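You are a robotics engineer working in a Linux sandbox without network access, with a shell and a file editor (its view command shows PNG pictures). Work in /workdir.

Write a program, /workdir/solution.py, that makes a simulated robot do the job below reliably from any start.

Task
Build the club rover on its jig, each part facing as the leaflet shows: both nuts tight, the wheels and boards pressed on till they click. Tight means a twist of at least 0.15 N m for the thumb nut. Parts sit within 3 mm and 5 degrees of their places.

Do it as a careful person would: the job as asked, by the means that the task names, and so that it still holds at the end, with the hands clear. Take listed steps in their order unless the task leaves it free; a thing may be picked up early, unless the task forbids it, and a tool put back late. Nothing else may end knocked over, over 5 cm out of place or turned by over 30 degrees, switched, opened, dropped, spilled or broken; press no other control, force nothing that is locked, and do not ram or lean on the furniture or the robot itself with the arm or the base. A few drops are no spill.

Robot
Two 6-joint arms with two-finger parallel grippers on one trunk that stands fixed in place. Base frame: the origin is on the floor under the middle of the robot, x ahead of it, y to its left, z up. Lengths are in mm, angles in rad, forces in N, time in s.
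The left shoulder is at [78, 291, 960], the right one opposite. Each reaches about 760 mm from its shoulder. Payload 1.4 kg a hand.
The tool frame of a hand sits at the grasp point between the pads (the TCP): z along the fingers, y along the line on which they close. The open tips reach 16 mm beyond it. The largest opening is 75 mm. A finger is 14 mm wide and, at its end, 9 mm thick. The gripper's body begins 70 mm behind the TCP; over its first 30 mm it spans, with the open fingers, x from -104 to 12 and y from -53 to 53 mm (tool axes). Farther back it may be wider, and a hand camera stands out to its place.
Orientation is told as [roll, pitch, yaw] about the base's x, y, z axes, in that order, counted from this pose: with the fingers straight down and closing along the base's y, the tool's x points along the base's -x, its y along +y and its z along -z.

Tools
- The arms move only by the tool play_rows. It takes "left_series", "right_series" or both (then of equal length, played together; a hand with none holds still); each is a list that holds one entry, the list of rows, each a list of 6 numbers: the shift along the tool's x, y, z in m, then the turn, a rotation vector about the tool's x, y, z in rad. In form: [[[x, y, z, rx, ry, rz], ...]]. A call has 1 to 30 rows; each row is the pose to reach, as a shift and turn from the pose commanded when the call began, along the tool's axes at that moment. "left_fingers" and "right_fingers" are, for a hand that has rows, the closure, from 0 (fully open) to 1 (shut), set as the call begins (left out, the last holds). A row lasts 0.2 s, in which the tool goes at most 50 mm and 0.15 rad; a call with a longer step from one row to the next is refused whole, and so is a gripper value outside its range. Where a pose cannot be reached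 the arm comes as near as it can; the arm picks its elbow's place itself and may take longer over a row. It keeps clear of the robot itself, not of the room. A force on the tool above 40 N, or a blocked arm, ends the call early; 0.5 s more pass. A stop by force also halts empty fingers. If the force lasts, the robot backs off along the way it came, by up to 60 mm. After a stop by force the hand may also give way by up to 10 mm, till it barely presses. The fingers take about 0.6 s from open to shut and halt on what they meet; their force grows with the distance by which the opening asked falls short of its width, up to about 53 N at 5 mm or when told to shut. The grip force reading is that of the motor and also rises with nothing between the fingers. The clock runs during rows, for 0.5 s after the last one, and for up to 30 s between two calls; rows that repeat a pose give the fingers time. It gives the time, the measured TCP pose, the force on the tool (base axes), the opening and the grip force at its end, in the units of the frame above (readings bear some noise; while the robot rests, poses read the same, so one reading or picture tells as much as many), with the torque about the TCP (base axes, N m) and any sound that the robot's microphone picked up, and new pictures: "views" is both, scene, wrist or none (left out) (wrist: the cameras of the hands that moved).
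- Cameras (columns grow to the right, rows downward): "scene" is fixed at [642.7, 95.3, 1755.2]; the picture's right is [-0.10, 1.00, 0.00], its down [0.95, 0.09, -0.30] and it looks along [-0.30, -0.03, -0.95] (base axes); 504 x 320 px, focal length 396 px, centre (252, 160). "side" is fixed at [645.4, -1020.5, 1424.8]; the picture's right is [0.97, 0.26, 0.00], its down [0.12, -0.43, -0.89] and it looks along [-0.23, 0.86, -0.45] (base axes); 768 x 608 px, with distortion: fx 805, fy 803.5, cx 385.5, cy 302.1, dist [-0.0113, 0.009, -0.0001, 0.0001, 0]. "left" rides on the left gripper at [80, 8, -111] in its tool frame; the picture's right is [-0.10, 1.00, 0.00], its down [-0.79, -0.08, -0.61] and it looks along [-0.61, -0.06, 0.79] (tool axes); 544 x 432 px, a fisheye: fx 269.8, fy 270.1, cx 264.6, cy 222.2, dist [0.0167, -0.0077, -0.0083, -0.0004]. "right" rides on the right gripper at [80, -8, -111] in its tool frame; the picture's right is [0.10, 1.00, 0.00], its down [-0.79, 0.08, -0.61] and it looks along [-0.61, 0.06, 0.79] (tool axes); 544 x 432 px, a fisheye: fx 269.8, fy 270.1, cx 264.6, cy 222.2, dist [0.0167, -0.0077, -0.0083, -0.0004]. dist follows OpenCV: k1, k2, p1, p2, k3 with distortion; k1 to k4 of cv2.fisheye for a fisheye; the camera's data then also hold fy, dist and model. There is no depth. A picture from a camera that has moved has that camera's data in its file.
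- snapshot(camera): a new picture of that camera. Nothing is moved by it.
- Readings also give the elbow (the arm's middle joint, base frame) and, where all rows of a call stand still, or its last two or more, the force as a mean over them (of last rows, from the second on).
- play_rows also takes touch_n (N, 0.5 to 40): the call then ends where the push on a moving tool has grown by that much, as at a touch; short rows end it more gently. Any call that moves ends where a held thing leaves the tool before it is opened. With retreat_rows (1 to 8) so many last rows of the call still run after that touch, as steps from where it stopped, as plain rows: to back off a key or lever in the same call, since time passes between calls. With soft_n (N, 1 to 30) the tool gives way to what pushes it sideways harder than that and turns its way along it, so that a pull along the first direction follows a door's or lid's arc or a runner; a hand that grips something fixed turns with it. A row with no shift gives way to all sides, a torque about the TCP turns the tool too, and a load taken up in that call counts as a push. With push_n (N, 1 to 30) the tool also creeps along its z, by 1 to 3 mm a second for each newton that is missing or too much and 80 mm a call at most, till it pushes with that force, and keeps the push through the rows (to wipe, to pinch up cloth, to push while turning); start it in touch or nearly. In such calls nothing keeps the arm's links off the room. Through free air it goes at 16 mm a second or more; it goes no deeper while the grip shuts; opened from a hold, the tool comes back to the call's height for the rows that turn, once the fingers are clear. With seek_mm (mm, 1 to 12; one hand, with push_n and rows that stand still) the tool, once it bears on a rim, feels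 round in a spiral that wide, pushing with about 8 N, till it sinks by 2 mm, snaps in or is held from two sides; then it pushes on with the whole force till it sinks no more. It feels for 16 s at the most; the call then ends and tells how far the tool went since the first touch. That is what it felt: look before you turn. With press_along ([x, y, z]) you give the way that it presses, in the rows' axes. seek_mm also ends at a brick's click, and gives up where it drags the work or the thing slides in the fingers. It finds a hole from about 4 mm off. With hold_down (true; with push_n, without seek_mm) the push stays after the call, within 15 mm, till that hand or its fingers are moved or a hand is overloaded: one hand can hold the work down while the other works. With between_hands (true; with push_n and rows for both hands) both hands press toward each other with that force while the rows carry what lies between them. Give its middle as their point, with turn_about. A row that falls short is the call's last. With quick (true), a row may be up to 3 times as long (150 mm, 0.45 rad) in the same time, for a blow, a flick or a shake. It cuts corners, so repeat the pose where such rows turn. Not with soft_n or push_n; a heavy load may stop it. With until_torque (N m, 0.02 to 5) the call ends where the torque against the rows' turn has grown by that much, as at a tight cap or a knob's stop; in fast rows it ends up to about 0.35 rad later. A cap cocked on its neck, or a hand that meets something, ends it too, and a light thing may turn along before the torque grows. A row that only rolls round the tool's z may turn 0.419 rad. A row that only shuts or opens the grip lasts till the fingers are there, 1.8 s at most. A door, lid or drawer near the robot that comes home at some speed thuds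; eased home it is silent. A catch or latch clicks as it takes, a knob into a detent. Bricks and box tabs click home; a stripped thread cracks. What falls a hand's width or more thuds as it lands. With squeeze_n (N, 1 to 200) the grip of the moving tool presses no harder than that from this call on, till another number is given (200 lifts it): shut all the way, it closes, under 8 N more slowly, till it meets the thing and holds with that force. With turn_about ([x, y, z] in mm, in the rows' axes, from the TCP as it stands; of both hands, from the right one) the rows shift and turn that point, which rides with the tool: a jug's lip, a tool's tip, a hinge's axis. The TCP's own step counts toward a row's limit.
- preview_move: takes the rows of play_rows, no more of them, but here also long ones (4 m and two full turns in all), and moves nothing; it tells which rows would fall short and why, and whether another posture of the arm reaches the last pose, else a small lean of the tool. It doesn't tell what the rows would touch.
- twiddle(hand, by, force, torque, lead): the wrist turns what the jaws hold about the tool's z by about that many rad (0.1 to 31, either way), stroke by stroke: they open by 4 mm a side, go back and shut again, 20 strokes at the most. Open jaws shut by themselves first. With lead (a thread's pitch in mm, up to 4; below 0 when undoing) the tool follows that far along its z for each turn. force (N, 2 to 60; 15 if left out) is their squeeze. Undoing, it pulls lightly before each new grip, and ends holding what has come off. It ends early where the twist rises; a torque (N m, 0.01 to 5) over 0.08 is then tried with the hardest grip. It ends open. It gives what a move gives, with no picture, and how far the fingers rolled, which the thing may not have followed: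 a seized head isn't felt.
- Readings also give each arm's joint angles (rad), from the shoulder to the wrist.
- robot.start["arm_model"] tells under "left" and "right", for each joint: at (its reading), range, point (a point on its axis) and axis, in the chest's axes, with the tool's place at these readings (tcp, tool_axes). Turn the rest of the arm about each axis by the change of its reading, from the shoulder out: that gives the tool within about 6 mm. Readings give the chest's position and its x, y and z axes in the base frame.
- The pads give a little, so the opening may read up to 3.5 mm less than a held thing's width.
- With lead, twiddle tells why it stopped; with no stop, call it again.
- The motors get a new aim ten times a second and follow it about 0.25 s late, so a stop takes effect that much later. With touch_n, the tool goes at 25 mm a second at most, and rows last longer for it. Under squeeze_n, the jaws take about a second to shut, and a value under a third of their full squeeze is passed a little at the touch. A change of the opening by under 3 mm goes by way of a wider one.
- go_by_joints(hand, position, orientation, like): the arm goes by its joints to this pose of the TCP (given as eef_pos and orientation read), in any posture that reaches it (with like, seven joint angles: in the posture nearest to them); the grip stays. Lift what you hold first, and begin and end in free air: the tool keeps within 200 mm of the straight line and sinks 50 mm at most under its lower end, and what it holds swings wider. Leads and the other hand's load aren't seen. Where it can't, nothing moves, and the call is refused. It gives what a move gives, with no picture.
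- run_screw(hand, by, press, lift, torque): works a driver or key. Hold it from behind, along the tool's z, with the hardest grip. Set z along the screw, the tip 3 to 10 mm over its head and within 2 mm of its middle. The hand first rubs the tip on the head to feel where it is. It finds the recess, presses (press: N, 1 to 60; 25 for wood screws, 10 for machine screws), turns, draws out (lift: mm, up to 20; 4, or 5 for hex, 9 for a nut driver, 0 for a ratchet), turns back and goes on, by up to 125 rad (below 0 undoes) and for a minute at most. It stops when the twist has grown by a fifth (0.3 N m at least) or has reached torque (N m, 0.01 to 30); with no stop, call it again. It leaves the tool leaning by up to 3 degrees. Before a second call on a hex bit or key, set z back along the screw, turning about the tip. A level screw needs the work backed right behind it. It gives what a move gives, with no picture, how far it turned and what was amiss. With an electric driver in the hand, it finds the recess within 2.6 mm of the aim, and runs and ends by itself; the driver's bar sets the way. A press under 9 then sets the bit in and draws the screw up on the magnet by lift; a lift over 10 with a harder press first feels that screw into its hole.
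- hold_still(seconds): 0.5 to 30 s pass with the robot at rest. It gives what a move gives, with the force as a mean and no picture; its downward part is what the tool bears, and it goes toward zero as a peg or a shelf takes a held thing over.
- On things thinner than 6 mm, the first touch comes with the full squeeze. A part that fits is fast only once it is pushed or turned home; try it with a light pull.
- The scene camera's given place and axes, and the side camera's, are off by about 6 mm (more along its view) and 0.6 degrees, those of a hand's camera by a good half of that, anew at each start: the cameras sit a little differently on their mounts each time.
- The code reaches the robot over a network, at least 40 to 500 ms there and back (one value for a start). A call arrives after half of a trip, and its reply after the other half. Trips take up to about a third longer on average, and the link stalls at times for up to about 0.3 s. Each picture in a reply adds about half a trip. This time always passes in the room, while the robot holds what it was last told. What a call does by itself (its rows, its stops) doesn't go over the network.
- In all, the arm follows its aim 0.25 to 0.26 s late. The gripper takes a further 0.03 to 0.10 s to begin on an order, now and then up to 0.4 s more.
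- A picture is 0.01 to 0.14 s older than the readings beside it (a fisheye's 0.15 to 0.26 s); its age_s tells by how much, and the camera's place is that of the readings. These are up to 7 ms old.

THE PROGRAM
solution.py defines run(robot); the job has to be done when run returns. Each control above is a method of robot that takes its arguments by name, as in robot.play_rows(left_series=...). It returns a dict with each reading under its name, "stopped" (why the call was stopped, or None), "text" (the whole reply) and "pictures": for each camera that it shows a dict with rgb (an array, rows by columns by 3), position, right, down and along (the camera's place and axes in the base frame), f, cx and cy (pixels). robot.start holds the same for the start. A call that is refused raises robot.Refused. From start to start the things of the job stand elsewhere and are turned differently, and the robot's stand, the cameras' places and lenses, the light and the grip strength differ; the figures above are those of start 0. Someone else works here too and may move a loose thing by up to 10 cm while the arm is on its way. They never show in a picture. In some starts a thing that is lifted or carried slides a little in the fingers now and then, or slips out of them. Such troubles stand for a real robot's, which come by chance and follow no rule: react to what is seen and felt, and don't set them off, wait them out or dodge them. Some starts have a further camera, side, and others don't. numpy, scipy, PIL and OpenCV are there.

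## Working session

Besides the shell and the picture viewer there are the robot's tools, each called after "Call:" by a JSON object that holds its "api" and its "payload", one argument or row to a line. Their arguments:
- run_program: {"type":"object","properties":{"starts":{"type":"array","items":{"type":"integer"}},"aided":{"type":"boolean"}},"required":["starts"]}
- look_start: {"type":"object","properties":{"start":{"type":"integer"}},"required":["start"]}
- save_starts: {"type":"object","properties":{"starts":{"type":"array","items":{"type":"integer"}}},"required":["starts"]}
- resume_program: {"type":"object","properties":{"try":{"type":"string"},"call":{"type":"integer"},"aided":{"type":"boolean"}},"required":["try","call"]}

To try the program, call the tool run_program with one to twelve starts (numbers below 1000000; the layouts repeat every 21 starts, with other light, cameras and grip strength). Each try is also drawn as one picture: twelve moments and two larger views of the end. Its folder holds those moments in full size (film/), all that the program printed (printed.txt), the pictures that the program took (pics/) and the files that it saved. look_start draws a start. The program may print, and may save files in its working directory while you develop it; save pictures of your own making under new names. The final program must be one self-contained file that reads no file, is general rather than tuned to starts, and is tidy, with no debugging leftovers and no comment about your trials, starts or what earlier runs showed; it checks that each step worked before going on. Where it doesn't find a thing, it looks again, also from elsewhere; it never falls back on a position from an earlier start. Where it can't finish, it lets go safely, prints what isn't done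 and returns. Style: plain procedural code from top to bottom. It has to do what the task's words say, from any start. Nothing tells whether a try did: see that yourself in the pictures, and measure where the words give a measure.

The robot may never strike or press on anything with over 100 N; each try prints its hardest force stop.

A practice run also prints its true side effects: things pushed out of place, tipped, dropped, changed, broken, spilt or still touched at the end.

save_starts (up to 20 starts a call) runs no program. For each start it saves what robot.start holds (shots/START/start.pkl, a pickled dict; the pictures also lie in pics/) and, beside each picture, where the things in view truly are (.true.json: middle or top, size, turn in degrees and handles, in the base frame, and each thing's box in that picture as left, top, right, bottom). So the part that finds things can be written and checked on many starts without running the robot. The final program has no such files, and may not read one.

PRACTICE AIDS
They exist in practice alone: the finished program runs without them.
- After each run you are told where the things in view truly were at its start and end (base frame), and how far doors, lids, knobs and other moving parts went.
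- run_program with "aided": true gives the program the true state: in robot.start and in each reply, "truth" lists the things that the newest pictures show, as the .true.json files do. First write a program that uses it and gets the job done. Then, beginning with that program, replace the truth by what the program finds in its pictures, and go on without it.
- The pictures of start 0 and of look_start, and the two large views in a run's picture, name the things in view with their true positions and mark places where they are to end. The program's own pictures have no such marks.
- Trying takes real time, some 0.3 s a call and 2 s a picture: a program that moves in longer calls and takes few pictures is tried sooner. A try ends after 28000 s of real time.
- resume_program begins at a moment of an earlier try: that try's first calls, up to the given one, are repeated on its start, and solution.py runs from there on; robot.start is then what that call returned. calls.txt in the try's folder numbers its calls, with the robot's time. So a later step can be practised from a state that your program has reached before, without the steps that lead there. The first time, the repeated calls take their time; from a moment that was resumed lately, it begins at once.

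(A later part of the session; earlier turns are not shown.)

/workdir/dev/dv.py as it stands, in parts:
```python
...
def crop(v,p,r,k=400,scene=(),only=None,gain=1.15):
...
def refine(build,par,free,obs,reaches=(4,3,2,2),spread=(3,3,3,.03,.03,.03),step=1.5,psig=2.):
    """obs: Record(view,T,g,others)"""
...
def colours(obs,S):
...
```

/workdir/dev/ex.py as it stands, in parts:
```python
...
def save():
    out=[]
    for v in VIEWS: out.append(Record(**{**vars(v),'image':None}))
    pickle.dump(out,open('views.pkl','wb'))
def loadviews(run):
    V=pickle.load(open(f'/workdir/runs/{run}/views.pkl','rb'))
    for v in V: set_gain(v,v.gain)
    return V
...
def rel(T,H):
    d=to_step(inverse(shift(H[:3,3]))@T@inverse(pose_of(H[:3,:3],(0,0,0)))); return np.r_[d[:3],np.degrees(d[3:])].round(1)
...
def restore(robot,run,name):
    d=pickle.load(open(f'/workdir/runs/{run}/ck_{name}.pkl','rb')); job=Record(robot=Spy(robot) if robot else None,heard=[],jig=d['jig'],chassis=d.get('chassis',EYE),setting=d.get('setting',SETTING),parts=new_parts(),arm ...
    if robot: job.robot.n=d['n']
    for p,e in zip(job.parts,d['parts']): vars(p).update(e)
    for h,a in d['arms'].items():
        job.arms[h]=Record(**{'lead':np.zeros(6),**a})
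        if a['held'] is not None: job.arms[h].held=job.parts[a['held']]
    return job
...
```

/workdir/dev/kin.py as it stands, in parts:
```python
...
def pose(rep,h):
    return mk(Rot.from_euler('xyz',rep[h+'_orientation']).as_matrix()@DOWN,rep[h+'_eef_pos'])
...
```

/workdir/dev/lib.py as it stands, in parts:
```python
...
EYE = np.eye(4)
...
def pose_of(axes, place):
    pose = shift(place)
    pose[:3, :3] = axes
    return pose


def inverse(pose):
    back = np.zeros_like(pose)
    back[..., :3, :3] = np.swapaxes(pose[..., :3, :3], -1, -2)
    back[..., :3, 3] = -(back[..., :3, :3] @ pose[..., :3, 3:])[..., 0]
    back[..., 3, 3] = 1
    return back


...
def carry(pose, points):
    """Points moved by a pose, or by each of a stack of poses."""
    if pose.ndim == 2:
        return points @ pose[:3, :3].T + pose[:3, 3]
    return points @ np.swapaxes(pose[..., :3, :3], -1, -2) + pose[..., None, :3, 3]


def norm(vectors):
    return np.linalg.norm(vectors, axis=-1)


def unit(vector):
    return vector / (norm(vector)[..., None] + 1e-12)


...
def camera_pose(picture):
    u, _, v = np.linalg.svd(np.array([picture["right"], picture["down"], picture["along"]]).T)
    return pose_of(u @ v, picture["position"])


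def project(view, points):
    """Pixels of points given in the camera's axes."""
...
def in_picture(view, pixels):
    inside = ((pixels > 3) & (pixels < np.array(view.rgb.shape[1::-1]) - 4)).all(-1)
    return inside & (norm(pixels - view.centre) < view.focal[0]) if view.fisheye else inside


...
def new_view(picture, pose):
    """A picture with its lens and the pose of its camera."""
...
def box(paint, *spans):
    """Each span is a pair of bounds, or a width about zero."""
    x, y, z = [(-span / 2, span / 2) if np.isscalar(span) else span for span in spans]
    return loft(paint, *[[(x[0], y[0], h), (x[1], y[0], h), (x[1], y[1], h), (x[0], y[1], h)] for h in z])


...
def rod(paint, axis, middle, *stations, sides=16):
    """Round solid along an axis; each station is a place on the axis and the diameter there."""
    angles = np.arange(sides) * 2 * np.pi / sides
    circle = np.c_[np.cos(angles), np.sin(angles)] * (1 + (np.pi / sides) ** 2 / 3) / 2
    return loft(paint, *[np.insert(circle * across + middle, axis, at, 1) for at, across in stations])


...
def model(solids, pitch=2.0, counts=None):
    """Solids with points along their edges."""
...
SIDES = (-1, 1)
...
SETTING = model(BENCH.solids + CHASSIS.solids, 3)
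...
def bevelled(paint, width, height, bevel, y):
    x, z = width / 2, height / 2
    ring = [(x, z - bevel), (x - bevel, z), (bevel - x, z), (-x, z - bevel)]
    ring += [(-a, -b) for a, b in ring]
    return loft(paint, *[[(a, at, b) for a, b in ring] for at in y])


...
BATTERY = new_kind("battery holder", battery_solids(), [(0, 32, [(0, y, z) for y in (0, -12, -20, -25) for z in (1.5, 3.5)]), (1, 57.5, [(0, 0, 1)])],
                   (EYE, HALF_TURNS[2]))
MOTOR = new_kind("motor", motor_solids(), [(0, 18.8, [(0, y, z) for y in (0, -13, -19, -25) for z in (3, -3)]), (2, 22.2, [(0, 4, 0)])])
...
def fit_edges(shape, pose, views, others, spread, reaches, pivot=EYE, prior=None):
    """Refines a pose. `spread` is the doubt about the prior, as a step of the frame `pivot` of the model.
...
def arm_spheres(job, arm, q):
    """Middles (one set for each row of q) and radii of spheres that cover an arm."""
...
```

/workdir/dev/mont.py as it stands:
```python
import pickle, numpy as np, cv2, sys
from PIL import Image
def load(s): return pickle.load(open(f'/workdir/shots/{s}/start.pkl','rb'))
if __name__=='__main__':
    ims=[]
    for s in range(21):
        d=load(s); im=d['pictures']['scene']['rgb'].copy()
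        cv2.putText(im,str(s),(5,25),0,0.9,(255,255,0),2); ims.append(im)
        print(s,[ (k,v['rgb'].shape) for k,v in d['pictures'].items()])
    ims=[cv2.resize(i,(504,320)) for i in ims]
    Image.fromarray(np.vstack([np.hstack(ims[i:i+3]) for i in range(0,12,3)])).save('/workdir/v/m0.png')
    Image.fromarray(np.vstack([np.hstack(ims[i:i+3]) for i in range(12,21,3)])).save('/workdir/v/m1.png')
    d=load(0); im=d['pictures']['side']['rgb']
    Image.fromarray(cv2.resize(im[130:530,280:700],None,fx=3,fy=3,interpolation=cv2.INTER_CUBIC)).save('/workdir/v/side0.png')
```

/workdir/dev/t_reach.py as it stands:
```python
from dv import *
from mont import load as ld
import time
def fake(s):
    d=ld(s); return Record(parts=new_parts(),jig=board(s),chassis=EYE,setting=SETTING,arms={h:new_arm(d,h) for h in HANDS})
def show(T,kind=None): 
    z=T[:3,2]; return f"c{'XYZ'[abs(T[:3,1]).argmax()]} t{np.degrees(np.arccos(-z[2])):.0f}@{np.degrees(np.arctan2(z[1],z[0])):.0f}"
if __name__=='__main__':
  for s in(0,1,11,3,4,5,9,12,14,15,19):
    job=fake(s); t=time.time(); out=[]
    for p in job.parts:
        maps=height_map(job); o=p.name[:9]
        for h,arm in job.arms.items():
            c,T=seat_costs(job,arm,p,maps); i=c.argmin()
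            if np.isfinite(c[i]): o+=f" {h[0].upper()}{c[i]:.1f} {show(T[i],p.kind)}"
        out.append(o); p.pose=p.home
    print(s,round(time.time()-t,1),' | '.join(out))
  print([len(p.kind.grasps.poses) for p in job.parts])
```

Call:
{"api": "run_program", "payload": {
  "starts": [11,19],
  "aided": true
}}

```text
start 11: the program crashed; ended at 254 s after 143 calls; force stops 0; side effects: rv motor r is still touched; picture: runs/021_start11/film.png
truly, at the start (base frame, mm): battery holder middle [544.0, 262.0, 760.0], turned 85.0 degrees; gear motor middle [451.0, 136.0, 761.0], turned 85.0 degrees; gear motor middle [450.0, -177.0, 761.0], turned 95.0 degrees; motor clamp middle [446.0, 240.0, 762.0], turned -90.0 degrees; thumb nut middle [395.0, 314.0, 757.0], turned 9.0 degrees; thumb nut middle [390.0, 72.0, 757.0], turned 83.0 degrees; drive wheel middle [590.0, 140.0, 778.0], turned 180.0 degrees; drive wheel middle [590.0, -180.0, 778.0], turned 0.0 degrees; controller board middle [537.0, -370.0, 762.0], turned 54.0 degrees; line sensor middle [345.0, -249.0, 752.0], turned -97.0 degrees; sonar module middle [421.0, -313.0, 758.0], turned 86.0 degrees; knurled nut middle [619.0, -445.0, 757.0], turned 180.0 degrees; yellow banana plug middle [620.0, 464.0, 746.0], turned 91.0 degrees; yellow banana plug middle [620.0, 424.0, 746.0], turned -95.0 degrees; black banana plug middle [620.0, 488.0, 746.0], turned 112.0 degrees; red banana plug middle [620.0, 400.0, 746.0], turned 117.0 degrees
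truly, at the end (base frame, mm): battery holder middle [572.0, -20.0, 784.0], turned 89.0 degrees; gear motor middle [571.0, 33.0, 785.0], turned 66.0 degrees; gear motor middle [573.0, -74.0, 794.0], turned -93.0 degrees; motor clamp middle [446.0, 240.0, 762.0], turned -90.0 degrees; thumb nut middle [395.0, 314.0, 757.0], turned 9.0 degrees; thumb nut middle [390.0, 72.0, 757.0], turned 83.0 degrees; drive wheel middle [590.0, 140.0, 778.0], turned 180.0 degrees; drive wheel middle [590.0, -180.0, 778.0], turned 0.0 degrees; controller board middle [537.0, -370.0, 762.0], turned 54.0 degrees; line sensor middle [345.0, -249.0, 752.0], turned -97.0 degrees; sonar module middle [421.0, -313.0, 758.0], turned 86.0 degrees; rover chassis middle [525.0, -20.0, 787.0], turned -90.0 degrees; green work board middle [516.0, -20.0, 757.0], turned -90.0 degrees; rover leaflet middle [800.0, -29.0, 873.0], turned -88.0 degrees; red banana plug middle [620.0, 360.0, 746.0], turned 94.0 degrees; red banana plug middle [620.0, 400.0, 746.0], turned 117.0 degrees
 OUT
 grip 0.48 259 [ 1.4  0.3  0.4 -0.5  0.1 -0.3]
  hover [-0.5 -0.3  6.3 -0.   0.2  0. ] -> [-0.1 -1.5  3.1] -> [-0.8 -0.6  2.7] -> [-0.4 -0.9  1.6] OUT
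 grip 0.5 252 [-0.2  0.1  0.4  0.6 -0.   0.1]
  hover [ 0.3  1.3 10.2  0.4 -0.3 -0.2] -> [-0.7 -0.3  2.1] -> [-1.2 -0.3 -0.7] IN
  push 1.2 [-1.3 -0.4 -1.  -0.3  0.2  0.3] [-2.1 -2.8  0.1] []
 END 0.58 [-0.  -0.6  0.  -0.   0.1 -0.7] chassis [-0.2 -0.1  0.1  0.1 -0.   0. ] []
CKPT 1 61 t 108.3
## left motor left 18.8 cX t29@87 cX t25@90 2.3 t 108.3
 refit 0.61 [-0.  -0.9 -1.2 -2.2  2.6 -1.2] close [0.2 0.2 0.3] gap 17.4 18.8
 grip 0.45 135 [ 1.3  0.1  1.7 -0.2  1.1 -0.6]
 grip 0.46 284 [ 0.7  0.  -0.7 -0.1  0.5 -0. ]
  hover [-0.2 -0.7  4.7 -0.2  0.3  0.1] -> [-1.1 -1.   1.6] -> [-1.1 -1.2  0.9] IN
  push 1.2 [-1.2 -1.7  0.1 -0.5  0.1 -0.2] [-3.  -3.9  0.4] []
 END 0.54 [ 0.2 -1.6 -0.4  1.8  0.6  0.6] chassis [-0.1 -0.2  0.1  0.1 -0.  -0. ] []
CKPT 2 84 t 141.2
## right motor right 18.8 cX t22@94 cX t20@90 2.1 t 141.2
 refit 0.55 [ 0.  -1.2 -0.7 -0.8 -2.2  0.6] close [-1.1  0.5  0.8] gap 17.7 18.8
 grip 0.44 134 [-0.2 -0.6  1.2  0.2  1.4  0.4]
 grip 0.45 241 [ 1.  -0.3 -1.9 -0.1  0.5  0.1]
  hover [ 1.6 -0.9  3.5 -0.4 -0.2  0. ] -> [-0.5  1.8  3.1] -> [ 2.  -0.8  2.4] -> [ 1.5 -1.3  1.3] OUT
 grip 0.42 241 [ 0.2  0.1  0.6 -0.2 -0.3  0.3]
  hover [-0.4  0.5  8.8  0.3 -0.1 -0.1] -> [-0.4  2.3  2.1] -> [-0.6  1.5  2.3] -> [-0.4  2.2  2.6] OUT
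 grip 0.43 239 [ 0.6  0.1 -0.5 -0.4  0.4  0.6]
  hover [-0.   0.7  5.9  0.1  0.  -0.1] -> [ 0.5 -1.3  3.1] -> [0.4 0.5 3.2] -> [ 0.4 -1.   3.6] OUT
 grip 0.39 241 [ 0.3  0.1 -0.2 -0.5  0.4 -0.1]
  hover [ 0.6  0.6  8.5  0.2  0.  -0.2] -> [-0.6  1.5  3.2] -> [-0.4 -0.1  3.1] -> [0.4 0.1 3.1] OUT
 grip 0.43 245 [-0.8  0.1  0.9 -0.4 -0.4 -0.1]
  hover [ 0.2  0.4  8.3  0.3 -0.  -0. ] -> [-0.1  1.8  4.2] -> [-0.5  1.3  3.3] -> [-0.5  1.8  3.4] OUT
Traceback (most recent call last):
  File "solution.py", line 9, in run
    if not p.done: move_part(job,p)
                   ~~~~~~~~~^^^^^^^
  File "/workdir/dev/lib.py", line 1469, in move_part
    put_in(job, move.arm, move.goal)
    ~~~~~~^^^^^^^^^^^^^^^^^^^^^^^^^^
  File "/workdir/dev/lib.py", line 1453, in put_in
    raise Trouble(f"the {part.name} does not go in")
lib.Trouble: the right motor does not go in

start 19: the program crashed; ended at 207 s after 114 calls; force stops 0; side effects: rv bar is still touched; picture: runs/021_start19/film.png
truly, at the start (base frame, mm): battery holder middle [569.0, 185.0, 760.0], turned -67.0 degrees; gear motor middle [351.0, 336.0, 761.0], turned 80.0 degrees; gear motor middle [351.0, 23.0, 761.0], turned 99.0 degrees; motor clamp middle [346.0, 440.0, 762.0], turned -90.0 degrees; thumb nut middle [430.0, 324.0, 757.0], turned 31.0 degrees; thumb nut middle [384.0, 550.0, 749.0], turned 176.0 degrees; drive wheel middle [490.0, 340.0, 778.0], turned 180.0 degrees; drive wheel middle [490.0, 20.0, 778.0], turned 0.0 degrees; controller board middle [486.0, -80.0, 772.0], turned -90.0 degrees; line sensor middle [311.0, -178.0, 762.0], turned 133.0 degrees; sonar module middle [612.0, -113.0, 748.0], turned 102.0 degrees; rover chassis middle [425.0, 180.0, 787.0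], turned -90.0 degrees; green work board middle [416.0, 180.0, 757.0], turned -90.0 degrees; knurled nut middle [519.0, -245.0, 757.0], turned 180.0 degrees; rover leaflet middle [712.0, 201.0, 873.0], turned -90.0 degrees
truly, at the end (base frame, mm): battery holder middle [473.0, 178.0, 784.0], turned -91.0 degrees; gear motor middle [446.0, 275.0, 761.0], turned 101.0 degrees; gear motor middle [471.0, 125.0, 785.0], turned 113.0 degrees; motor clamp middle [482.0, 179.0, 826.0], turned 90.0 degrees; thumb nut middle [434.0, 323.0, 757.0], turned 38.0 degrees; thumb nut middle [384.0, 550.0, 749.0], turned 176.0 degrees; drive wheel middle [490.0, 339.0, 778.0], turned 180.0 degrees; drive wheel middle [490.0, 19.0, 778.0], turned 0.0 degrees; controller board middle [486.0, -81.0, 772.0], turned -90.0 degrees; line sensor middle [311.0, -178.0, 762.0], turned 133.0 degrees; sonar module middle [612.0, -113.0, 748.0], turned 102.0 degrees; rover chassis middle [425.0, 179.0, 787.0], turned -91.0 degrees; green work board middle [416.0, 179.0, 757.0], turned -90.0 degrees; rover leaflet middle [712.0, 201.0, 873.0], turned -90.0 degrees; red banana plug middle [520.0, 560.0, 746.0], turned 94.0 degrees; knurled nut middle [519.0, -245.0, 757.0], turned 180.0 degrees
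 close [0.4 1.  0.3] gap 17.4 18.8
 grip 0.33 114 [ 3.1  0.1  0.2 -0.1  2.1  0. ]
 grip 0.25 257 [ 1.7 -0.2  3.4 -0.1  7.8  0.5]
  hover [-19.8  -7.7   2.2  -1.6   4.1   1. ] -> [-19.2  -6.7   1.8] -> [-19.2  -5.6   1. ] -> [-19.3  -4.6   0.6] IN
  push 1.2 [-19.   -4.4   0.6  -0.7   3.6   1.1] [-12.   -0.3   1. ] []
 END 0.15 [ 1.5  4.8 -4.1  1.3  4.  -5.5] chassis [ 0.4 -0.1  0.   0.1 -0.1 -0.6] []
CKPT 2 85 t 150.0
## right motor left 18.8 cX t11@90 cX t10@89 2.2 t 150.0
 refit 0.6 [-1.1 -0.4 -0.1  1.6  0.   0.1] close [ 0.6 -1.   0.3] gap 17.5 18.8
 grip 0.33 119 [-2.4 -0.4 -2.2  0.3 -1.9 -0.3]
 grip 0.39 275 [-0.5  0.1  1.2  0.1  2.4 -0.2]
  hover [ 0.  -0.4  6.3 -0.1 -0.2 -0.1] -> [ 0.8 -0.1  0.6] IN
  push 1.2 [ 0.9 -0.2  0.6  0.  -0.  -0.1] [0.1 1.3 3. ] []
 END 0.46 [ 0.3 -0.8 -1.1  2.7 -2.5  0.5] chassis [ 0.4  0.  -0.1  0.1 -0.2 -0.5] []
CKPT 3 105 t 182.9
## clamp left 22 cY t1@27 cY t0@17 0.6 t 182.9
 refit 0.56 [ 0.1 -0.1 -0.1 -0.  -0.2 -0.3] close [-0.4  0.3 -0.1] gap 20.3 22
 grip 0.47 74 [ 1.5 -0.1 -0.1 -0.  -1.1 -0.4]
 >> 114 ['right hand out of reach, approached as far as the arm can: row 20 (row 20: the arm would meet the other arm; short by 30.0 mm and 0.087 rad)'] Traceback (most recent call last):
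  File "<frozen runpy>", line 203, in _run_module_as_main
  File "<frozen runpy>", line 88, in _run_code
  File "solution.py", line 9, in run
    if not p.done: move_part(job,p)
                   ~~~~~~~~~^^^^^^^
  File "/workdir/dev/lib.py", line 1469, in move_part
    put_in(job, move.arm, move.goal)
    ~~~~~~^^^^^^^^^^^^^^^^^^^^^^^^^^
  File "/workdir/dev/lib.py", line 1443, in put_in
    views += [view for view in [watch(job, arm, carry(part.pose, part.kind.middle))] if view]
                                ~~~~~^^^^^^^^^^^^^^^^^^^^^^^^^^^^^^^^^^^^^^^^^^^^^^
  File "/workdir/dev/lib.py", line 1366, in watch
    travel(job, other, q[index])
    ~~~~~~^^^^^^^^^^^^^^^^^^^^^^
  File "/workdir/dev/lib.py", line 1064, in travel
    play(job, arm, np.r_[rows, rows[-1:]], gap)
    ~~~~^^^^^^^^^^^^^^^^^^^^^^^^^^^^^^^^^^^^^^^
  File "/workdir/dev/lib.py", line 935, in play
    raise Trouble(f"the {arm.hand} arm was stopped: {reply['stopped'] or short[0]}")
lib.Trouble: the right arm was stopped: right hand out of reach, approached as far as the arm can: row 20 (row 20: the arm would meet the other arm; short by 30.0 mm and 0.087 rad)
```

```bash
cd /workdir; head -c 2500 runs/021_start11/printed.txt; echo; echo -----; head -c 3000 runs/021_start19/printed.txt
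```

```text
left [np.float64(0.56), np.float64(0.54), np.float64(0.59)] True [-0.13 -2.46  3.47]
right [np.float64(0.59), np.float64(0.51), np.float64(0.59)] True [ 1.05 -0.3  -0.38]
battery holder 0.53 [-1.3 -0.8 -0.1]; left motor 0.58 [-1.  -1.2  0.3]; right motor 0.59 [-0.  -0.  -0.2]; clamp 0.49 [-0.7 -1.2 -0.5]; left thumb nut 0.69 [-0.7 -1.5 -1.7]; right thumb nut 0.62 [-0.7 -1.2 -0.3]; left wheel 0.69 [-1.2 -1.1 -0.2]; right wheel 0.68 [ 1.  -0.9 -0.4]; controller 0.59 [ 1.2 -0.7 -1.9]; line sensor 0.48 [ 0.6 -0.1  3.3]; sonar 0.53 [-0.5 -0.8  0.5]; 
CKPT 0 18 t 31.9
## battery holder left 32.0 cX t39@87 cX t40@90 2.6 t 31.9
 refit 0.61 [ 0.6 -0.  -1.   1.4 -0.9 -0.1] close [-0.1  0.4  0. ] gap 30.5 32.0
 grip 0.44 120 [-0.6  0.5 -0.3 -0.2  0.5 -1. ]
 grip 0.47 246 [-1.6 -0.6  0.1  0.4  0.2 -0.5]
  hover [-0.5 -0.6  3.7 -0.  -0.2 -0. ] -> [-0.3 -1.1  3.3] -> [-0.8 -0.7  1. ] -> [-1.4 -0.2  1.2] OUT
 grip 0.48 259 [ 1.4  0.3  0.4 -0.5  0.1 -0.3]
  hover [-0.5 -0.3  6.3 -0.   0.2  0. ] -> [-0.1 -1.5  3.1] -> [-0.8 -0.6  2.7] -> [-0.4 -0.9  1.6] OUT
 grip 0.5 252 [-0.2  0.1  0.4  0.6 -0.   0.1]
  hover [ 0.3  1.3 10.2  0.4 -0.3 -0.2] -> [-0.7 -0.3  2.1] -> [-1.2 -0.3 -0.7] IN
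  push 1.2 [-1.3 -0.4 -1.  -0.3  0.2  0.3] [-2.1 -2.8  0.1] []
 END 0.58 [-0.  -0.6  0.  -0.   0.1 -0.7] chassis [-0.2 -0.1  0.1  0.1 -0.   0. ] []
CKPT 1 61 t 108.3
## left motor left 18.8 cX t29@87 cX t25@90 2.3 t 108.3
 refit 0.61 [-0.  -0.9 -1.2 -2.2  2.6 -1.2] close [0.2 0.2 0.3] gap 17.4 18.8
 grip 0.45 135 [ 1.3  0.1  1.7 -0.2  1.1 -0.6]
 grip 0.46 284 [ 0.7  0.  -0.7 -0.1  0.5 -0. ]
  hover [-0.2 -0.7  4.7 -0.2  0.3  0.1] -> [-1.1 -1.   1.6] -> [-1.1 -1.2  0.9] IN
  push 1.2 [-1.2 -1.7  0.1 -0.5  0.1 -0.2] [-3.  -3.9  0.4] []
 END 0.54 [ 0.2 -1.6 -0.4  1.8  0.6  0.6] chassis [-0.1 -0.2  0.1  0.1 -0.  -0. ] []
CKPT 2 84 t 141.2
## right motor right 18.8 cX t22@94 cX t20@90 2.1 t 141.2
 refit 0.55 [ 0.  -1.2 -0.7 -0.8 -2.2  0.6] close [-1.1  0.5  0.8] gap 17.7 18.8
 grip 0.44 134 [-0.2 -0.6  1.2  0.2  1.4  0.4]
 grip 0.45 241 [ 1.  -0.3 -1.9 -0.1  0.5  0.1]
  hover [ 1.6 -0.9  3.5 -0.4 -0.2  0. ] -> [-0.5  1.8  3.1] -> [ 2.  -0.8  2.4] -> [ 1.5 -1.3  1.3] OUT
 grip 0.42 241 [ 0.2  0.1  0.6 -0.2 -0.3  0.3]
  hover [-0.4  0.5  8.8  0.3 -0.1 -0.1] -> [-0.4  2.3  2.1] -> [-0.6  1.5  2.3] -> [-0.4  2.2  2.6] OUT
 grip 0.43 239 [ 0.6  0.1 -0.5 -0.4  0.4  0.6]
  hover [-0.   0.7  5.9  0.1  0.  -0.1] -> [ 0.5 -1.3  3.1] -> [0.4 0.5 3.2] -> [ 0.4 -1.   3.6] OUT
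 grip 0.39 241 [ 0.3  0.1 -0.2 -0.
-----
left [np.float64(0.54), np.float64(0.58), np.float64(0.6)] True [-0.4   3.48  4.64]
right [np.float64(0.54), np.float64(0.46), np.float64(0.51)] True [ 1.33  1.7  -1.6 ]
battery holder 0.52 [ 0.3  0.1 -1.5]; left motor 0.59 [-1.2 -1.6 -0.4]; right motor 0.61 [ 0.5 -1.5 -1.2]; clamp 0.51 [-0.7 -0.9  0.4]; left thumb nut 0.63 [-0.  -1.6  0.9]; right thumb nut 0.67 [-0.8 -0.6 -0.6]; left wheel 0.61 [-0.9 -0.9 -0.5]; right wheel 0.72 [ 0.8 -0.8 -0.6]; controller 0.62 [ 0.9 -0.2 -0.7]; line sensor 0.59 [ 0.7 -1.2  1.6]; sonar 0.53 [ 1.  -0.6 -1.5]; 
CKPT 0 18 t 32.8
## battery holder left 32.0 cX t26@114 cX t25@90 3.1 t 32.8
 refit 0.6 [-0.1  0.2  0.3  0.1 -0.4 -0.2] close [-0.9 -0.3 -0.9] gap 30.7 32.0
 grip 0.51 225 [-0.8  0.2 -0.8 -0.4  0.6 -1.1]
 grip 0.53 407 [-0.6  0.5 -0.1 -0.3  0.3 -0.1]
  hover [ 0.2 -0.9  3.6 -0.3  0.  -0.1] -> [ 0.1 -0.5  2.8] -> [ 0.2 -0.3  2.7] -> [ 0.4 -0.5  1.4] OUT
 grip 0.5 384 [ 0.8 -0.5 -0.2  0.1 -0.5  0.4]
  hover [ 0.4  0.7  7.6  0.1 -0.1 -0. ] -> [ 0.9 -0.3  3. ] -> [ 0.5 -1.5  2.1] -> [-0.5 -0.6  1.7] OUT
 grip 0.53 397 [-0.   0.1  0.  -0.   0.3  0.4]
  hover [ 0.9  0.8  7.7  0.  -0.1 -0. ] -> [-0.1 -0.8  1.3] -> [-0.8 -0.7  1.5] -> [-0.4 -0.9  0.3] IN
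  push 1.2 [-0.4 -0.9  0.1  0.  -0.1 -0. ] [1.2 1.  1. ] []
 END 0.55 [-0.3 -0.2 -0.1  0.9  0.8 -0.1] chassis [ 0.1 -0.2  0.   0.  -0.1 -0.2] []
CKPT 1 61 t 112.0
## left motor left 18.8 cX t9@85 cX t10@89 2.2 t 112.0
 refit 0.58 [ 0.1 -0.6 -0.3  1.8  1.2 -0.4] close [0.4 1.  0.3] gap 17.4 18.8
 grip 0.33 114 [ 3.1  0.1  0.2 -0.1  2.1  0. ]
 grip 0.25 257 [ 1.7 -0.2  3.4 -0.1  7.8  0.5]
  hover [-19.8  -7.7   2.2  -1.6   4.1   1. ] -> [-19.2  -6.7   1.8] -> [-19.2  -5.6   1. ] -> [-19.3  -4.6   0.6] IN
  push 1.2 [-19.   -4.4   0.6  -0.7   3.6   1.1] [-12.   -0.3   1. ] []
 END 0.15 [ 1.5  4.8 -4.1  1.3  4.  -5.5] chassis [ 0.4 -0.1  0.   0.1 -0.1 -0.6] []
CKPT 2 85 t 150.0
## right motor left 18.8 cX t11@90 cX t10@89 2.2 t 150.0
 refit 0.6 [-1.1 -0.4 -0.1  1.6  0.   0.1] close [ 0.6 -1.   0.3] gap 17.5 18.8
 grip 0.33 119 [-2.4 -0.4 -2.2  0.3 -1.9 -0.3]
 grip 0.39 275 [-0.5  0.1  1.2  0.1  2.4 -0.2]
  hover [ 0.  -0.4  6.3 -0.1 -0.2 -0.1] -> [ 0.8 -0.1  0.6] IN
  push 1.2 [ 0.9 -0.2  0.6  0.  -0.  -0.1] [0.1 1.3 3. ] []
 END 0.46 [ 0.3 -0.8 -1.1  2.7 -2.5  0.5] chassis [ 0.4  0.  -0.1  0.1 -0.2 -0.5] []
CKPT 3 105 t 182.9
## clamp left 22 cY t1@27 cY t0@17 0.6 t 182.9
 refit 0.56 [ 0.1 -0.1 -0.1 -0.  -0.2 -0.3] close [-0.4  0.3 -0.1] gap 20.3 22
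 grip 0.47 74 [ 1.5 -0.1 -0.1 -0.  -1.1 -0.4]
 >> 114 ['right hand out of reach, approached as far as the arm can: row 20 (row 20: the arm would meet the other arm; short by 30.0 mm and 0.087 rad)'] Traceback (most recent call last):
  File "<frozen runpy>", line 203, in _run_module_as_main
  File "<frozen runpy>", line 88, in _run_code
  File "solution.py", line 9, in run
    if not p.done: move_part(job,p)
   
```

View /workdir/runs/021_start19/film.png

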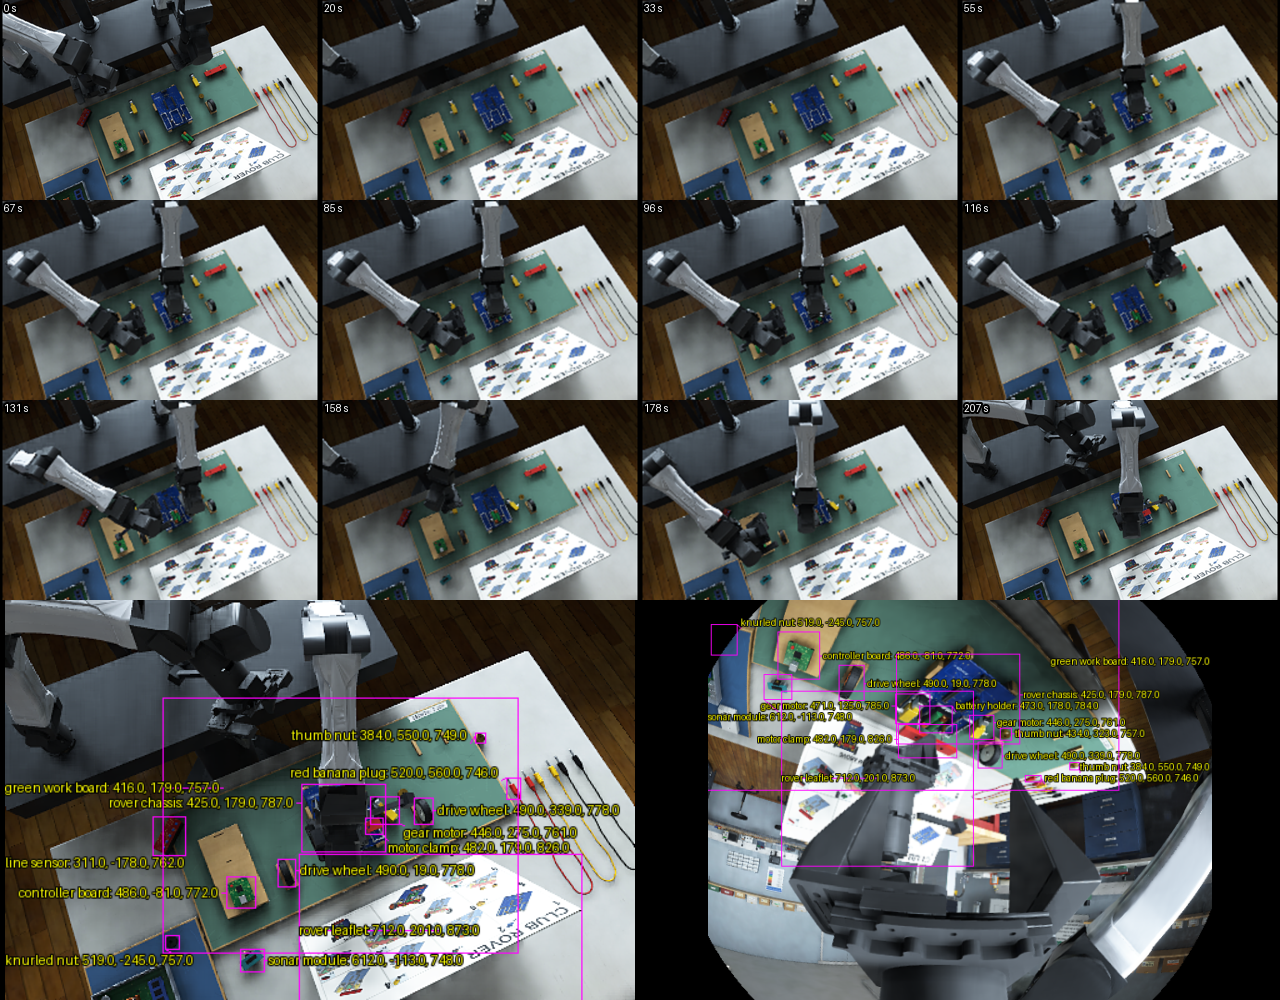

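```bash
cd /workdir/dev; export OMP_NUM_THREADS=1 OPENBLAS_NUM_THREADS=1; cat > t_x.py <<'E'
from t_reach import *
from ex import *
V=loadviews('021_start19'); job=restore(None,'021_start19','2')
for i,v in enumerate(V): print(i,v.call,v.hand,v.q.round(2),round(v.score,2)) if 60<v.call<90 or v.call>105 else 0
L=[v for v in V if v.hand=='left' and 66<v.call<76][0]; R=[v for v in V if v.hand=='right' and 66<v.call<76][0]
a,b=job.arms['left'],job.arms['right']; m,r=arm_spheres(job,a,L.q[None]); n,r2=arm_spheres(job,b,R.q[None])
D=norm(m[0][:,None]-n[0])-r[:,None]-r2; print(D.min(),np.unravel_index(D.argmin(),D.shape))
def draw(v,m,r):
    im=np.clip(v.rgb*v.gain*1.3,0,255).astype(np.uint8); im=up(im,1.6)
    for c,rr in zip(m,r):
        P=carry(inverse(v.pose),c); d=unit(P); x=unit(np.cross(d,[0,1,.1])); y=np.cross(d,x); t=np.linspace(0,6.3,30)[:,None]
        if norm(P)>rr+5 and P[2]>-50: cv2.polylines(im,[np.int32(project(v,P+rr*(np.cos(t)*x+np.sin(t)*y))*1.6)],False,(255,0,255),1)
    return im
from PIL import Image
ims=[draw(R,m[0],r)]
d=ld(0); j=fake(0); p=d['pictures']['side']; v=new_view(p,inverse(j.jig)@camera_pose(p)); arm=j.arms['right']; m,r=arm_spheres(j,arm,arm.q[None]); ims.append(draw(v,m[0],r)[:691,:870])
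Image.fromarray(np.concatenate([i[:691,:870] for i in ims],1)).save('/workdir/v/a.png')
E
python3 t_x.py; sed -n 66,76p ../runs/021_start19/calls.txt | cut -c1-150
```

```text
14 61 right [ 0.51  0.78  1.25  0.69 -0.63 -0.96] 0.44
15 63 left [ 0.1   0.21  2.32  0.44 -0.01  0.13] 0.61
16 70 left [-0.18  0.62  1.7   0.68 -0.11 -0.13] 0.61
17 72 right [ 0.65  0.87  1.11  0.65 -0.59 -0.83] 0.44
18 84 left [-0.23  0.41  1.92  0.37 -0.01 -0.17] 0.61
19 85 right [ 0.65  0.87  1.11  0.65 -0.59 -0.83] 0.46
20 88 left [-0.81  0.55  1.8   0.64 -0.13 -0.76] 0.52
25 107 left [ 0.58  0.46  1.98  0.7  -0.03 -0.94] 0.63
26 113 left [-0.39  0.8   1.27  1.05 -0.01  1.23] 0.62
56.592431064856214 (np.int64(8), np.int64(10))
66 120.6 s play_rows
67 122.0 s play_rows
68 123.5 s play_rows
69 125.3 s play_rows
70 125.4 s snapshot
71 127.1 s play_rows
72 127.2 s snapshot
73 129.4 s play_rows
74 131.0 s play_rows
75 132.6 s play_rows
76 134.2 s play_rows
```

View /workdir/v/a.png

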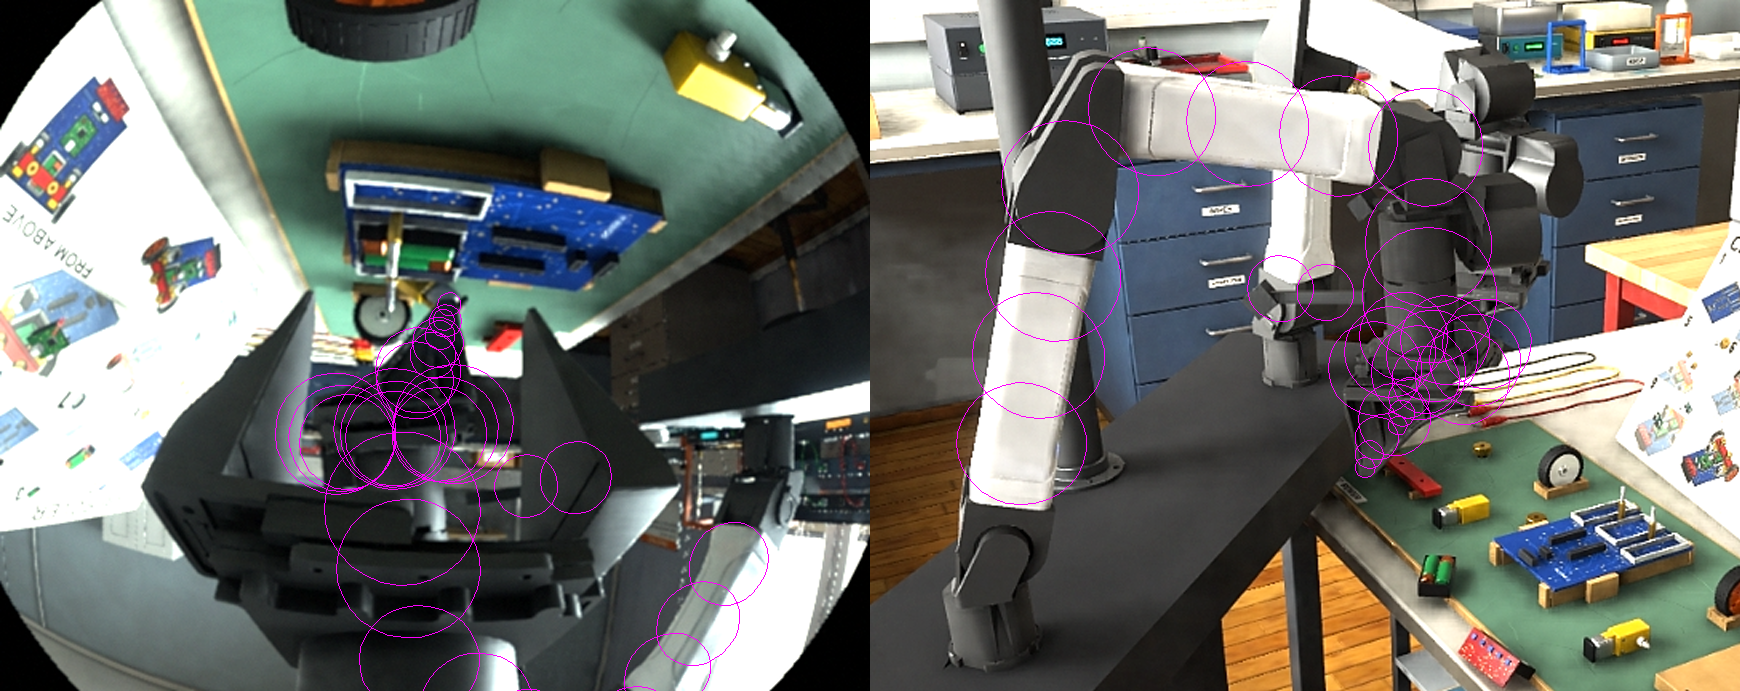

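```bash
cd /workdir/dev; export OMP_NUM_THREADS=1 OPENBLAS_NUM_THREADS=1; cat > t_x.py <<'E'
from t_reach import *
from ex import *
from PIL import Image
ims=[]
for run,idx in(('021_start11',None),('021_start19',None)):
    V=loadviews(run)
    for i,v in enumerate(V):
        if i+1<len(V):
          for k in (1,2):
            T=v.parts[k][1]
            if T is None: continue
            d=norm(T[:3,3]-v.pose[:3,3]); 
            if d<200 and carry(inverse(v.pose),T[:3,3])[2]>60 and v.call>60:
                f=fit_edges(MOTOR.shape,T,[v],[(SETTING,EYE)],(.7,.7,.7,.01,.01,.01),(5,2))
                ims.append((run,i,k,round(f.score,2),crop(v,T[:3,3],42,380,[(MOTOR.shape,f.pose),(SETTING,EYE)],[0],1.3)))
print([i[:4] for i in ims])
sel=[ims[i][4] for i in np.linspace(0,len(ims)-1,12).astype(int)]
Image.fromarray(np.concatenate([np.concatenate(sel[i:i+4],1) for i in(0,4,8)])).save('/workdir/v/a.png')
E
python3 t_x.py
```

```text
[('021_start11', 15, 1, np.float64(0.56)), ('021_start11', 16, 1, np.float64(0.45)), ('021_start11', 17, 2, np.float64(0.57)), ('021_start11', 18, 1, np.float64(0.5)), ('021_start11', 19, 2, np.float64(0.58)), ('021_start11', 21, 2, np.float64(0.43)), ('021_start11', 23, 2, np.float64(0.5)), ('021_start11', 25, 2, np.float64(0.5)), ('021_start11', 27, 2, np.float64(0.46)), ('021_start11', 29, 1, np.float64(0.48)), ('021_start11', 29, 2, np.float64(0.49)), ('021_start19', 15, 1, np.float64(0.56)), ('021_start19', 16, 1, np.float64(0.1)), ('021_start19', 18, 1, np.float64(0.05)), ('021_start19', 20, 2, np.float64(0.59)), ('021_start19', 21, 1, np.float64(0.04)), ('021_start19', 21, 2, np.float64(0.35)), ('021_start19', 23, 2, np.float64(0.42))]
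```

View /workdir/v/a.png

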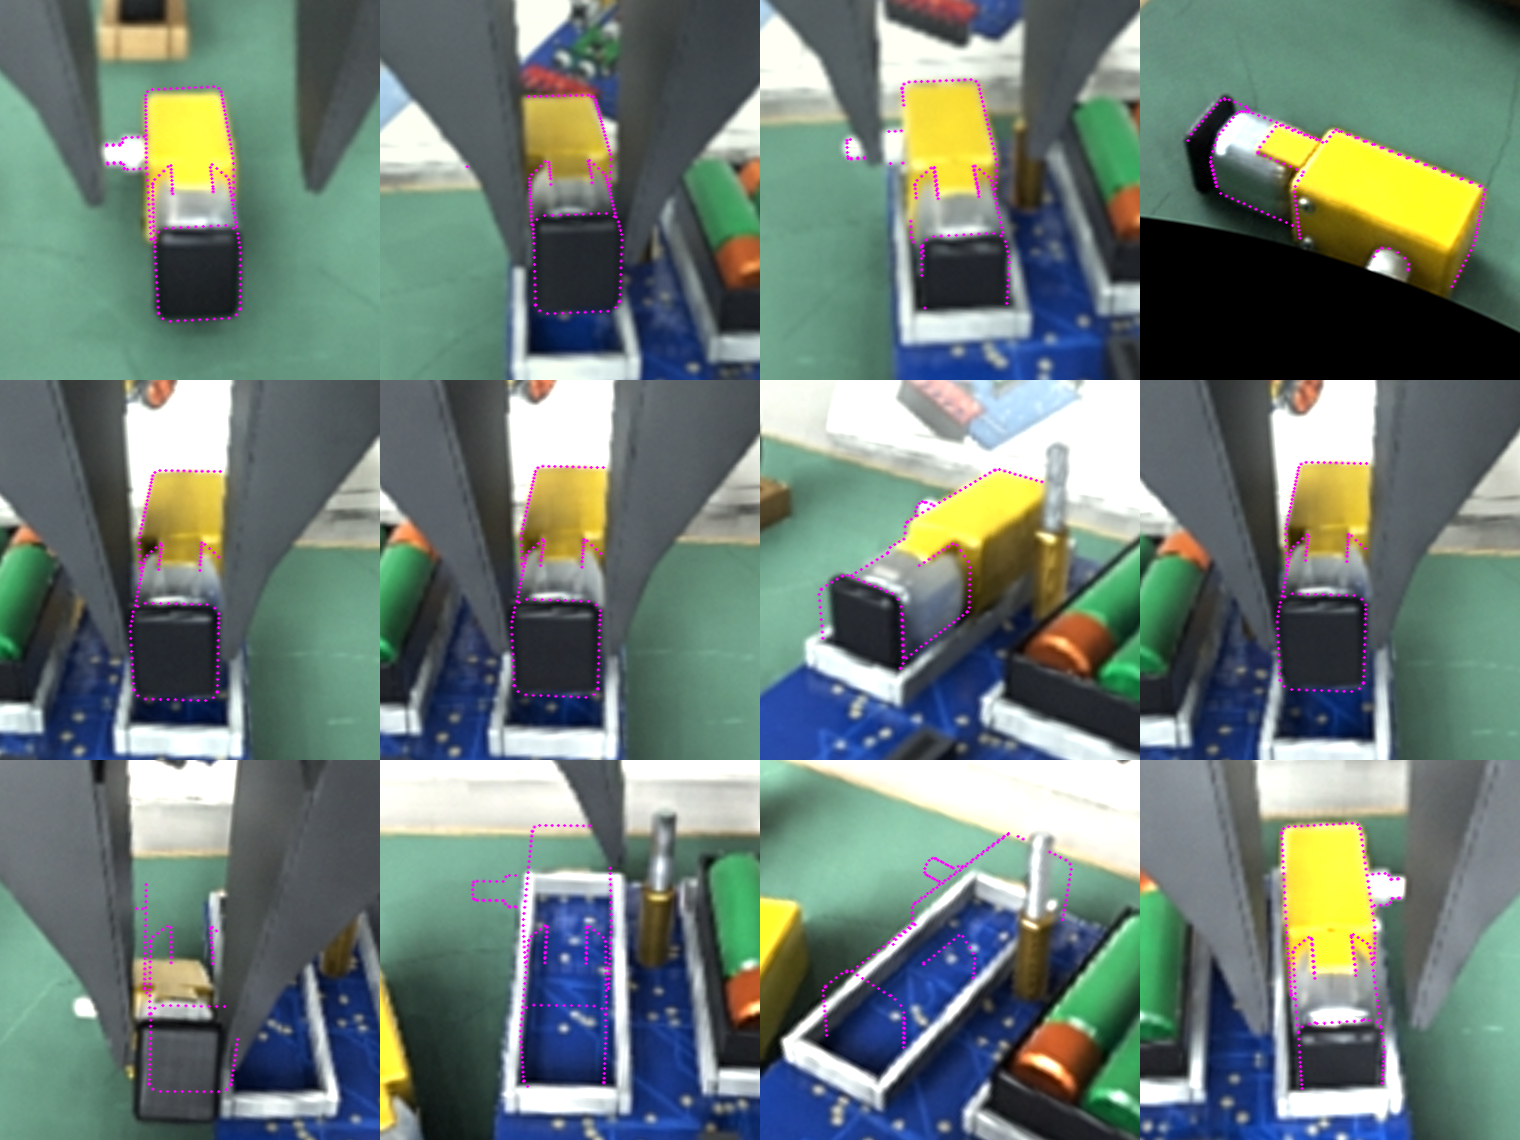

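```bash
cd /workdir/dev; export OMP_NUM_THREADS=1 OPENBLAS_NUM_THREADS=1; cat > f_m.py <<'E'
from ex import *
from PIL import Image
def gather(k,runs,kind,maxd=290):
    obs=[]
    for run in runs:
        V=loadviews(run); job=restore(None,run,'0')
        for kk in k:
            groups={}
            for i,v in enumerate(V):
                T=v.parts[kk][1] if v.parts[kk][1] is not None else job.parts[kk].pose
                P=carry(inverse(v.pose),T[:3,3])
                if norm(P)<maxd and in_picture(v,project(v,P)) and v.sure: groups.setdefault(tuple(np.round(T[:3,3]/9).astype(int)),[]).append((v,T))
            for key,g in groups.items():
                if len(g)<2 or g[0][1][2,3]>(786.5 if kind in(MOTOR,BATTERY) else 900): continue
                g=g[:1]+g[1::max(1,len(g)//5)]
                oth=lambda v:[(SETTING,EYE)]+[(p.kind.shape,T) for j,(p,(n,T)) in enumerate(zip(job.parts,v.parts)) if j!=kk and T is not None]
                f=fit_edges(kind.shape,g[-1][1],[v for v,T in g],oth(g[-1][0]),(2,2,2,.03,.03,.03),(5,2))
                for v,T in g:
                    if fit_edges(kind.shape,f.pose,[v],oth(v),(.01,.01,.01,1e-4,1e-4,1e-4),(2,)).score>.35: obs.append(Record(view=v,T=f.pose,g=(run,kk,key),others=oth(v)))
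    return obs
if __name__=='__main__':
    runs=['021_start11','021_start19','018_start11','018_start19']
    obs=gather((1,2),runs,MOTOR); print(len(obs),len({o.g for o in obs}))
    def build(p): return [bevelled("yellow",p.gw,p.gh,1,(p.y1,p.y0)),box("yellow",p.sw,(p.y2,p.y1),p.sh),bevelled("steel",p.cw,p.ch,p.cb,(p.y3,p.y1)),bevelled("black",p.kw,p.kh,1,(p.y4,p.y3)),
        rod("white",0,(p.sy,0),(p.gw/2,p.d1),(p.x1,p.d1),sides=12),rod("white",0,(p.sy,0),(p.x1,p.d2),(p.x2,p.d2),sides=12)]
    par=dict(gw=18.6,gh=22.2,y0=31.7,y1=-2.9,sw=8.2,y2=-15,sh=21.8,cw=16.4,ch=19.6,cb=4,y3=-28.5,kw=16,kh=19.5,y4=-31.7,sy=20.1,d1=7.5,x1=15.2,d2=4.6,x2=23)
    par=refine(build,par,[k for k in par if k!='y0'],obs,(4,3,2,2,2))
    S=model(build(Record(**par)),1.5); colours(obs,S)
    for g in sorted({o.g for o in obs}): o=[o for o in obs if o.g==g][0]; print(g[0][4:],g[1],o.T[:3,3].round(1),rel(o.T,pose_of(np.round(o.T[:3,:3]),o.T[:3,3]))[3:],end=' | ')
    sel=[obs[i] for i in np.linspace(0,len(obs)-1,8).astype(int)]
    ims=[crop(o.view,o.T[:3,3],42,380,[(S,o.T)]+o.others,[0],1.3) for o in sel]
    Image.fromarray(np.concatenate([np.concatenate(ims[i:i+4],1) for i in(0,4)])).save('/workdir/v/a.png')
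    obs=gather((0,),runs,BATTERY); print(); print(len(obs),len({o.g for o in obs}))
    def build(p):
        s=[box("black",p.w,p.l,(-9.5,-2))]+frame_("black",(-p.w/2,p.w/2),(-p.l/2,p.l/2),(-2,p.h),p.t)
        for side in SIDES: s+=[rod("cell",1,(side*p.cx,p.cz),(-side*p.cl,p.d),(side*p.cm,p.d)),rod("copper",1,(side*p.cx,p.cz),(side*p.cm,p.d),(side*p.cl,p.d))]
        return s
    frame_=lib.frame
    par=dict(w=32,l=57,h=6,t=1.2,cx=7.5,cz=2,cl=24.4,cm=12.9,d=14.3); refine(build,par,list(par),obs,(3,2,2))
    for g in sorted({o.g for o in obs}): o=[o for o in obs if o.g==g][0]; print(g[0][4:],g[1],o.T[:3,3].round(1),end=' | ')
E
python3 f_m.py
```

```text
61 12
rms 0.43 inl 0.52 gw=18.8, gh=21.5, y1=-4.1, sw=8.8, y2=-15.3, sh=21.7, cw=14.3, ch=18.3, cb=2.8, y3=-25.8, kw=16.3, kh=18.7, y4=-31.1, sy=20.0, d1=7.6, x1=15.0, d2=4.7, x2=22.7
steel 15299 [ 98 109 107] sd [0.2 0.2 1.1]; black 9798 [25 29 32] sd [0.1 0.1 0.6]; yellow 63783 [225 199  37] sd [0.2 0.7 0.4]; white 2982 [191 199 190] sd [0.1 0.1 0.7]; 
start11 1 [-150.3  -75.4  760.9] [0.9 0.1 0.6] | start11 1 [-47.4  47.4 788. ] [7.2 4.1 2.7] | start11 2 [ 46.9  43.3 785.2] [ 1.4 -3.4 -1. ] | start11 2 [150.2 -75.1 760.7] [ 0.2  2.  -0.1] | start19 1 [-150.2  -76.   761. ] [-0.6 -1.  -0.3] | start19 2 [150.4 -75.5 760.3] [ 0.3 -1.7  0.3] | start11 1 [-150.3  -75.5  760.2] [2.  0.3 0.2] | start11 1 [-53.4  53.3 778.7] [ 3.4  0.  -3.2] | start11 2 [150.1 -74.9 760.8] [0.1 1.9 0.1] | start19 1 [-150.3  -75.3  759.2] [3.1 0.3 0.4] | start19 2 [ 47.8  45.2 783.6] [ 3.2 -2.4 -0.1] | start19 2 [149.8 -75.1 760.6] [ 0.6  1.  -0.3] | 
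27 6
rms 0.41 inl 0.55 w=31.7, l=57.5, h=5.3, t=1.5, cx=7.4, cz=1.5, cl=24.9, cm=12.8, d=14.5
start11 0 [-282.8   18.   759.6] | start11 0 [ -0.   47.6 783.8] | start19 0 [ -5.  143.7 760. ] | start11 0 [-282.7   18.2  759.6] | start11 0 [ -0.2  46.7 783.9] | start19 0 [  1.3  47.6 783.5] | 
```

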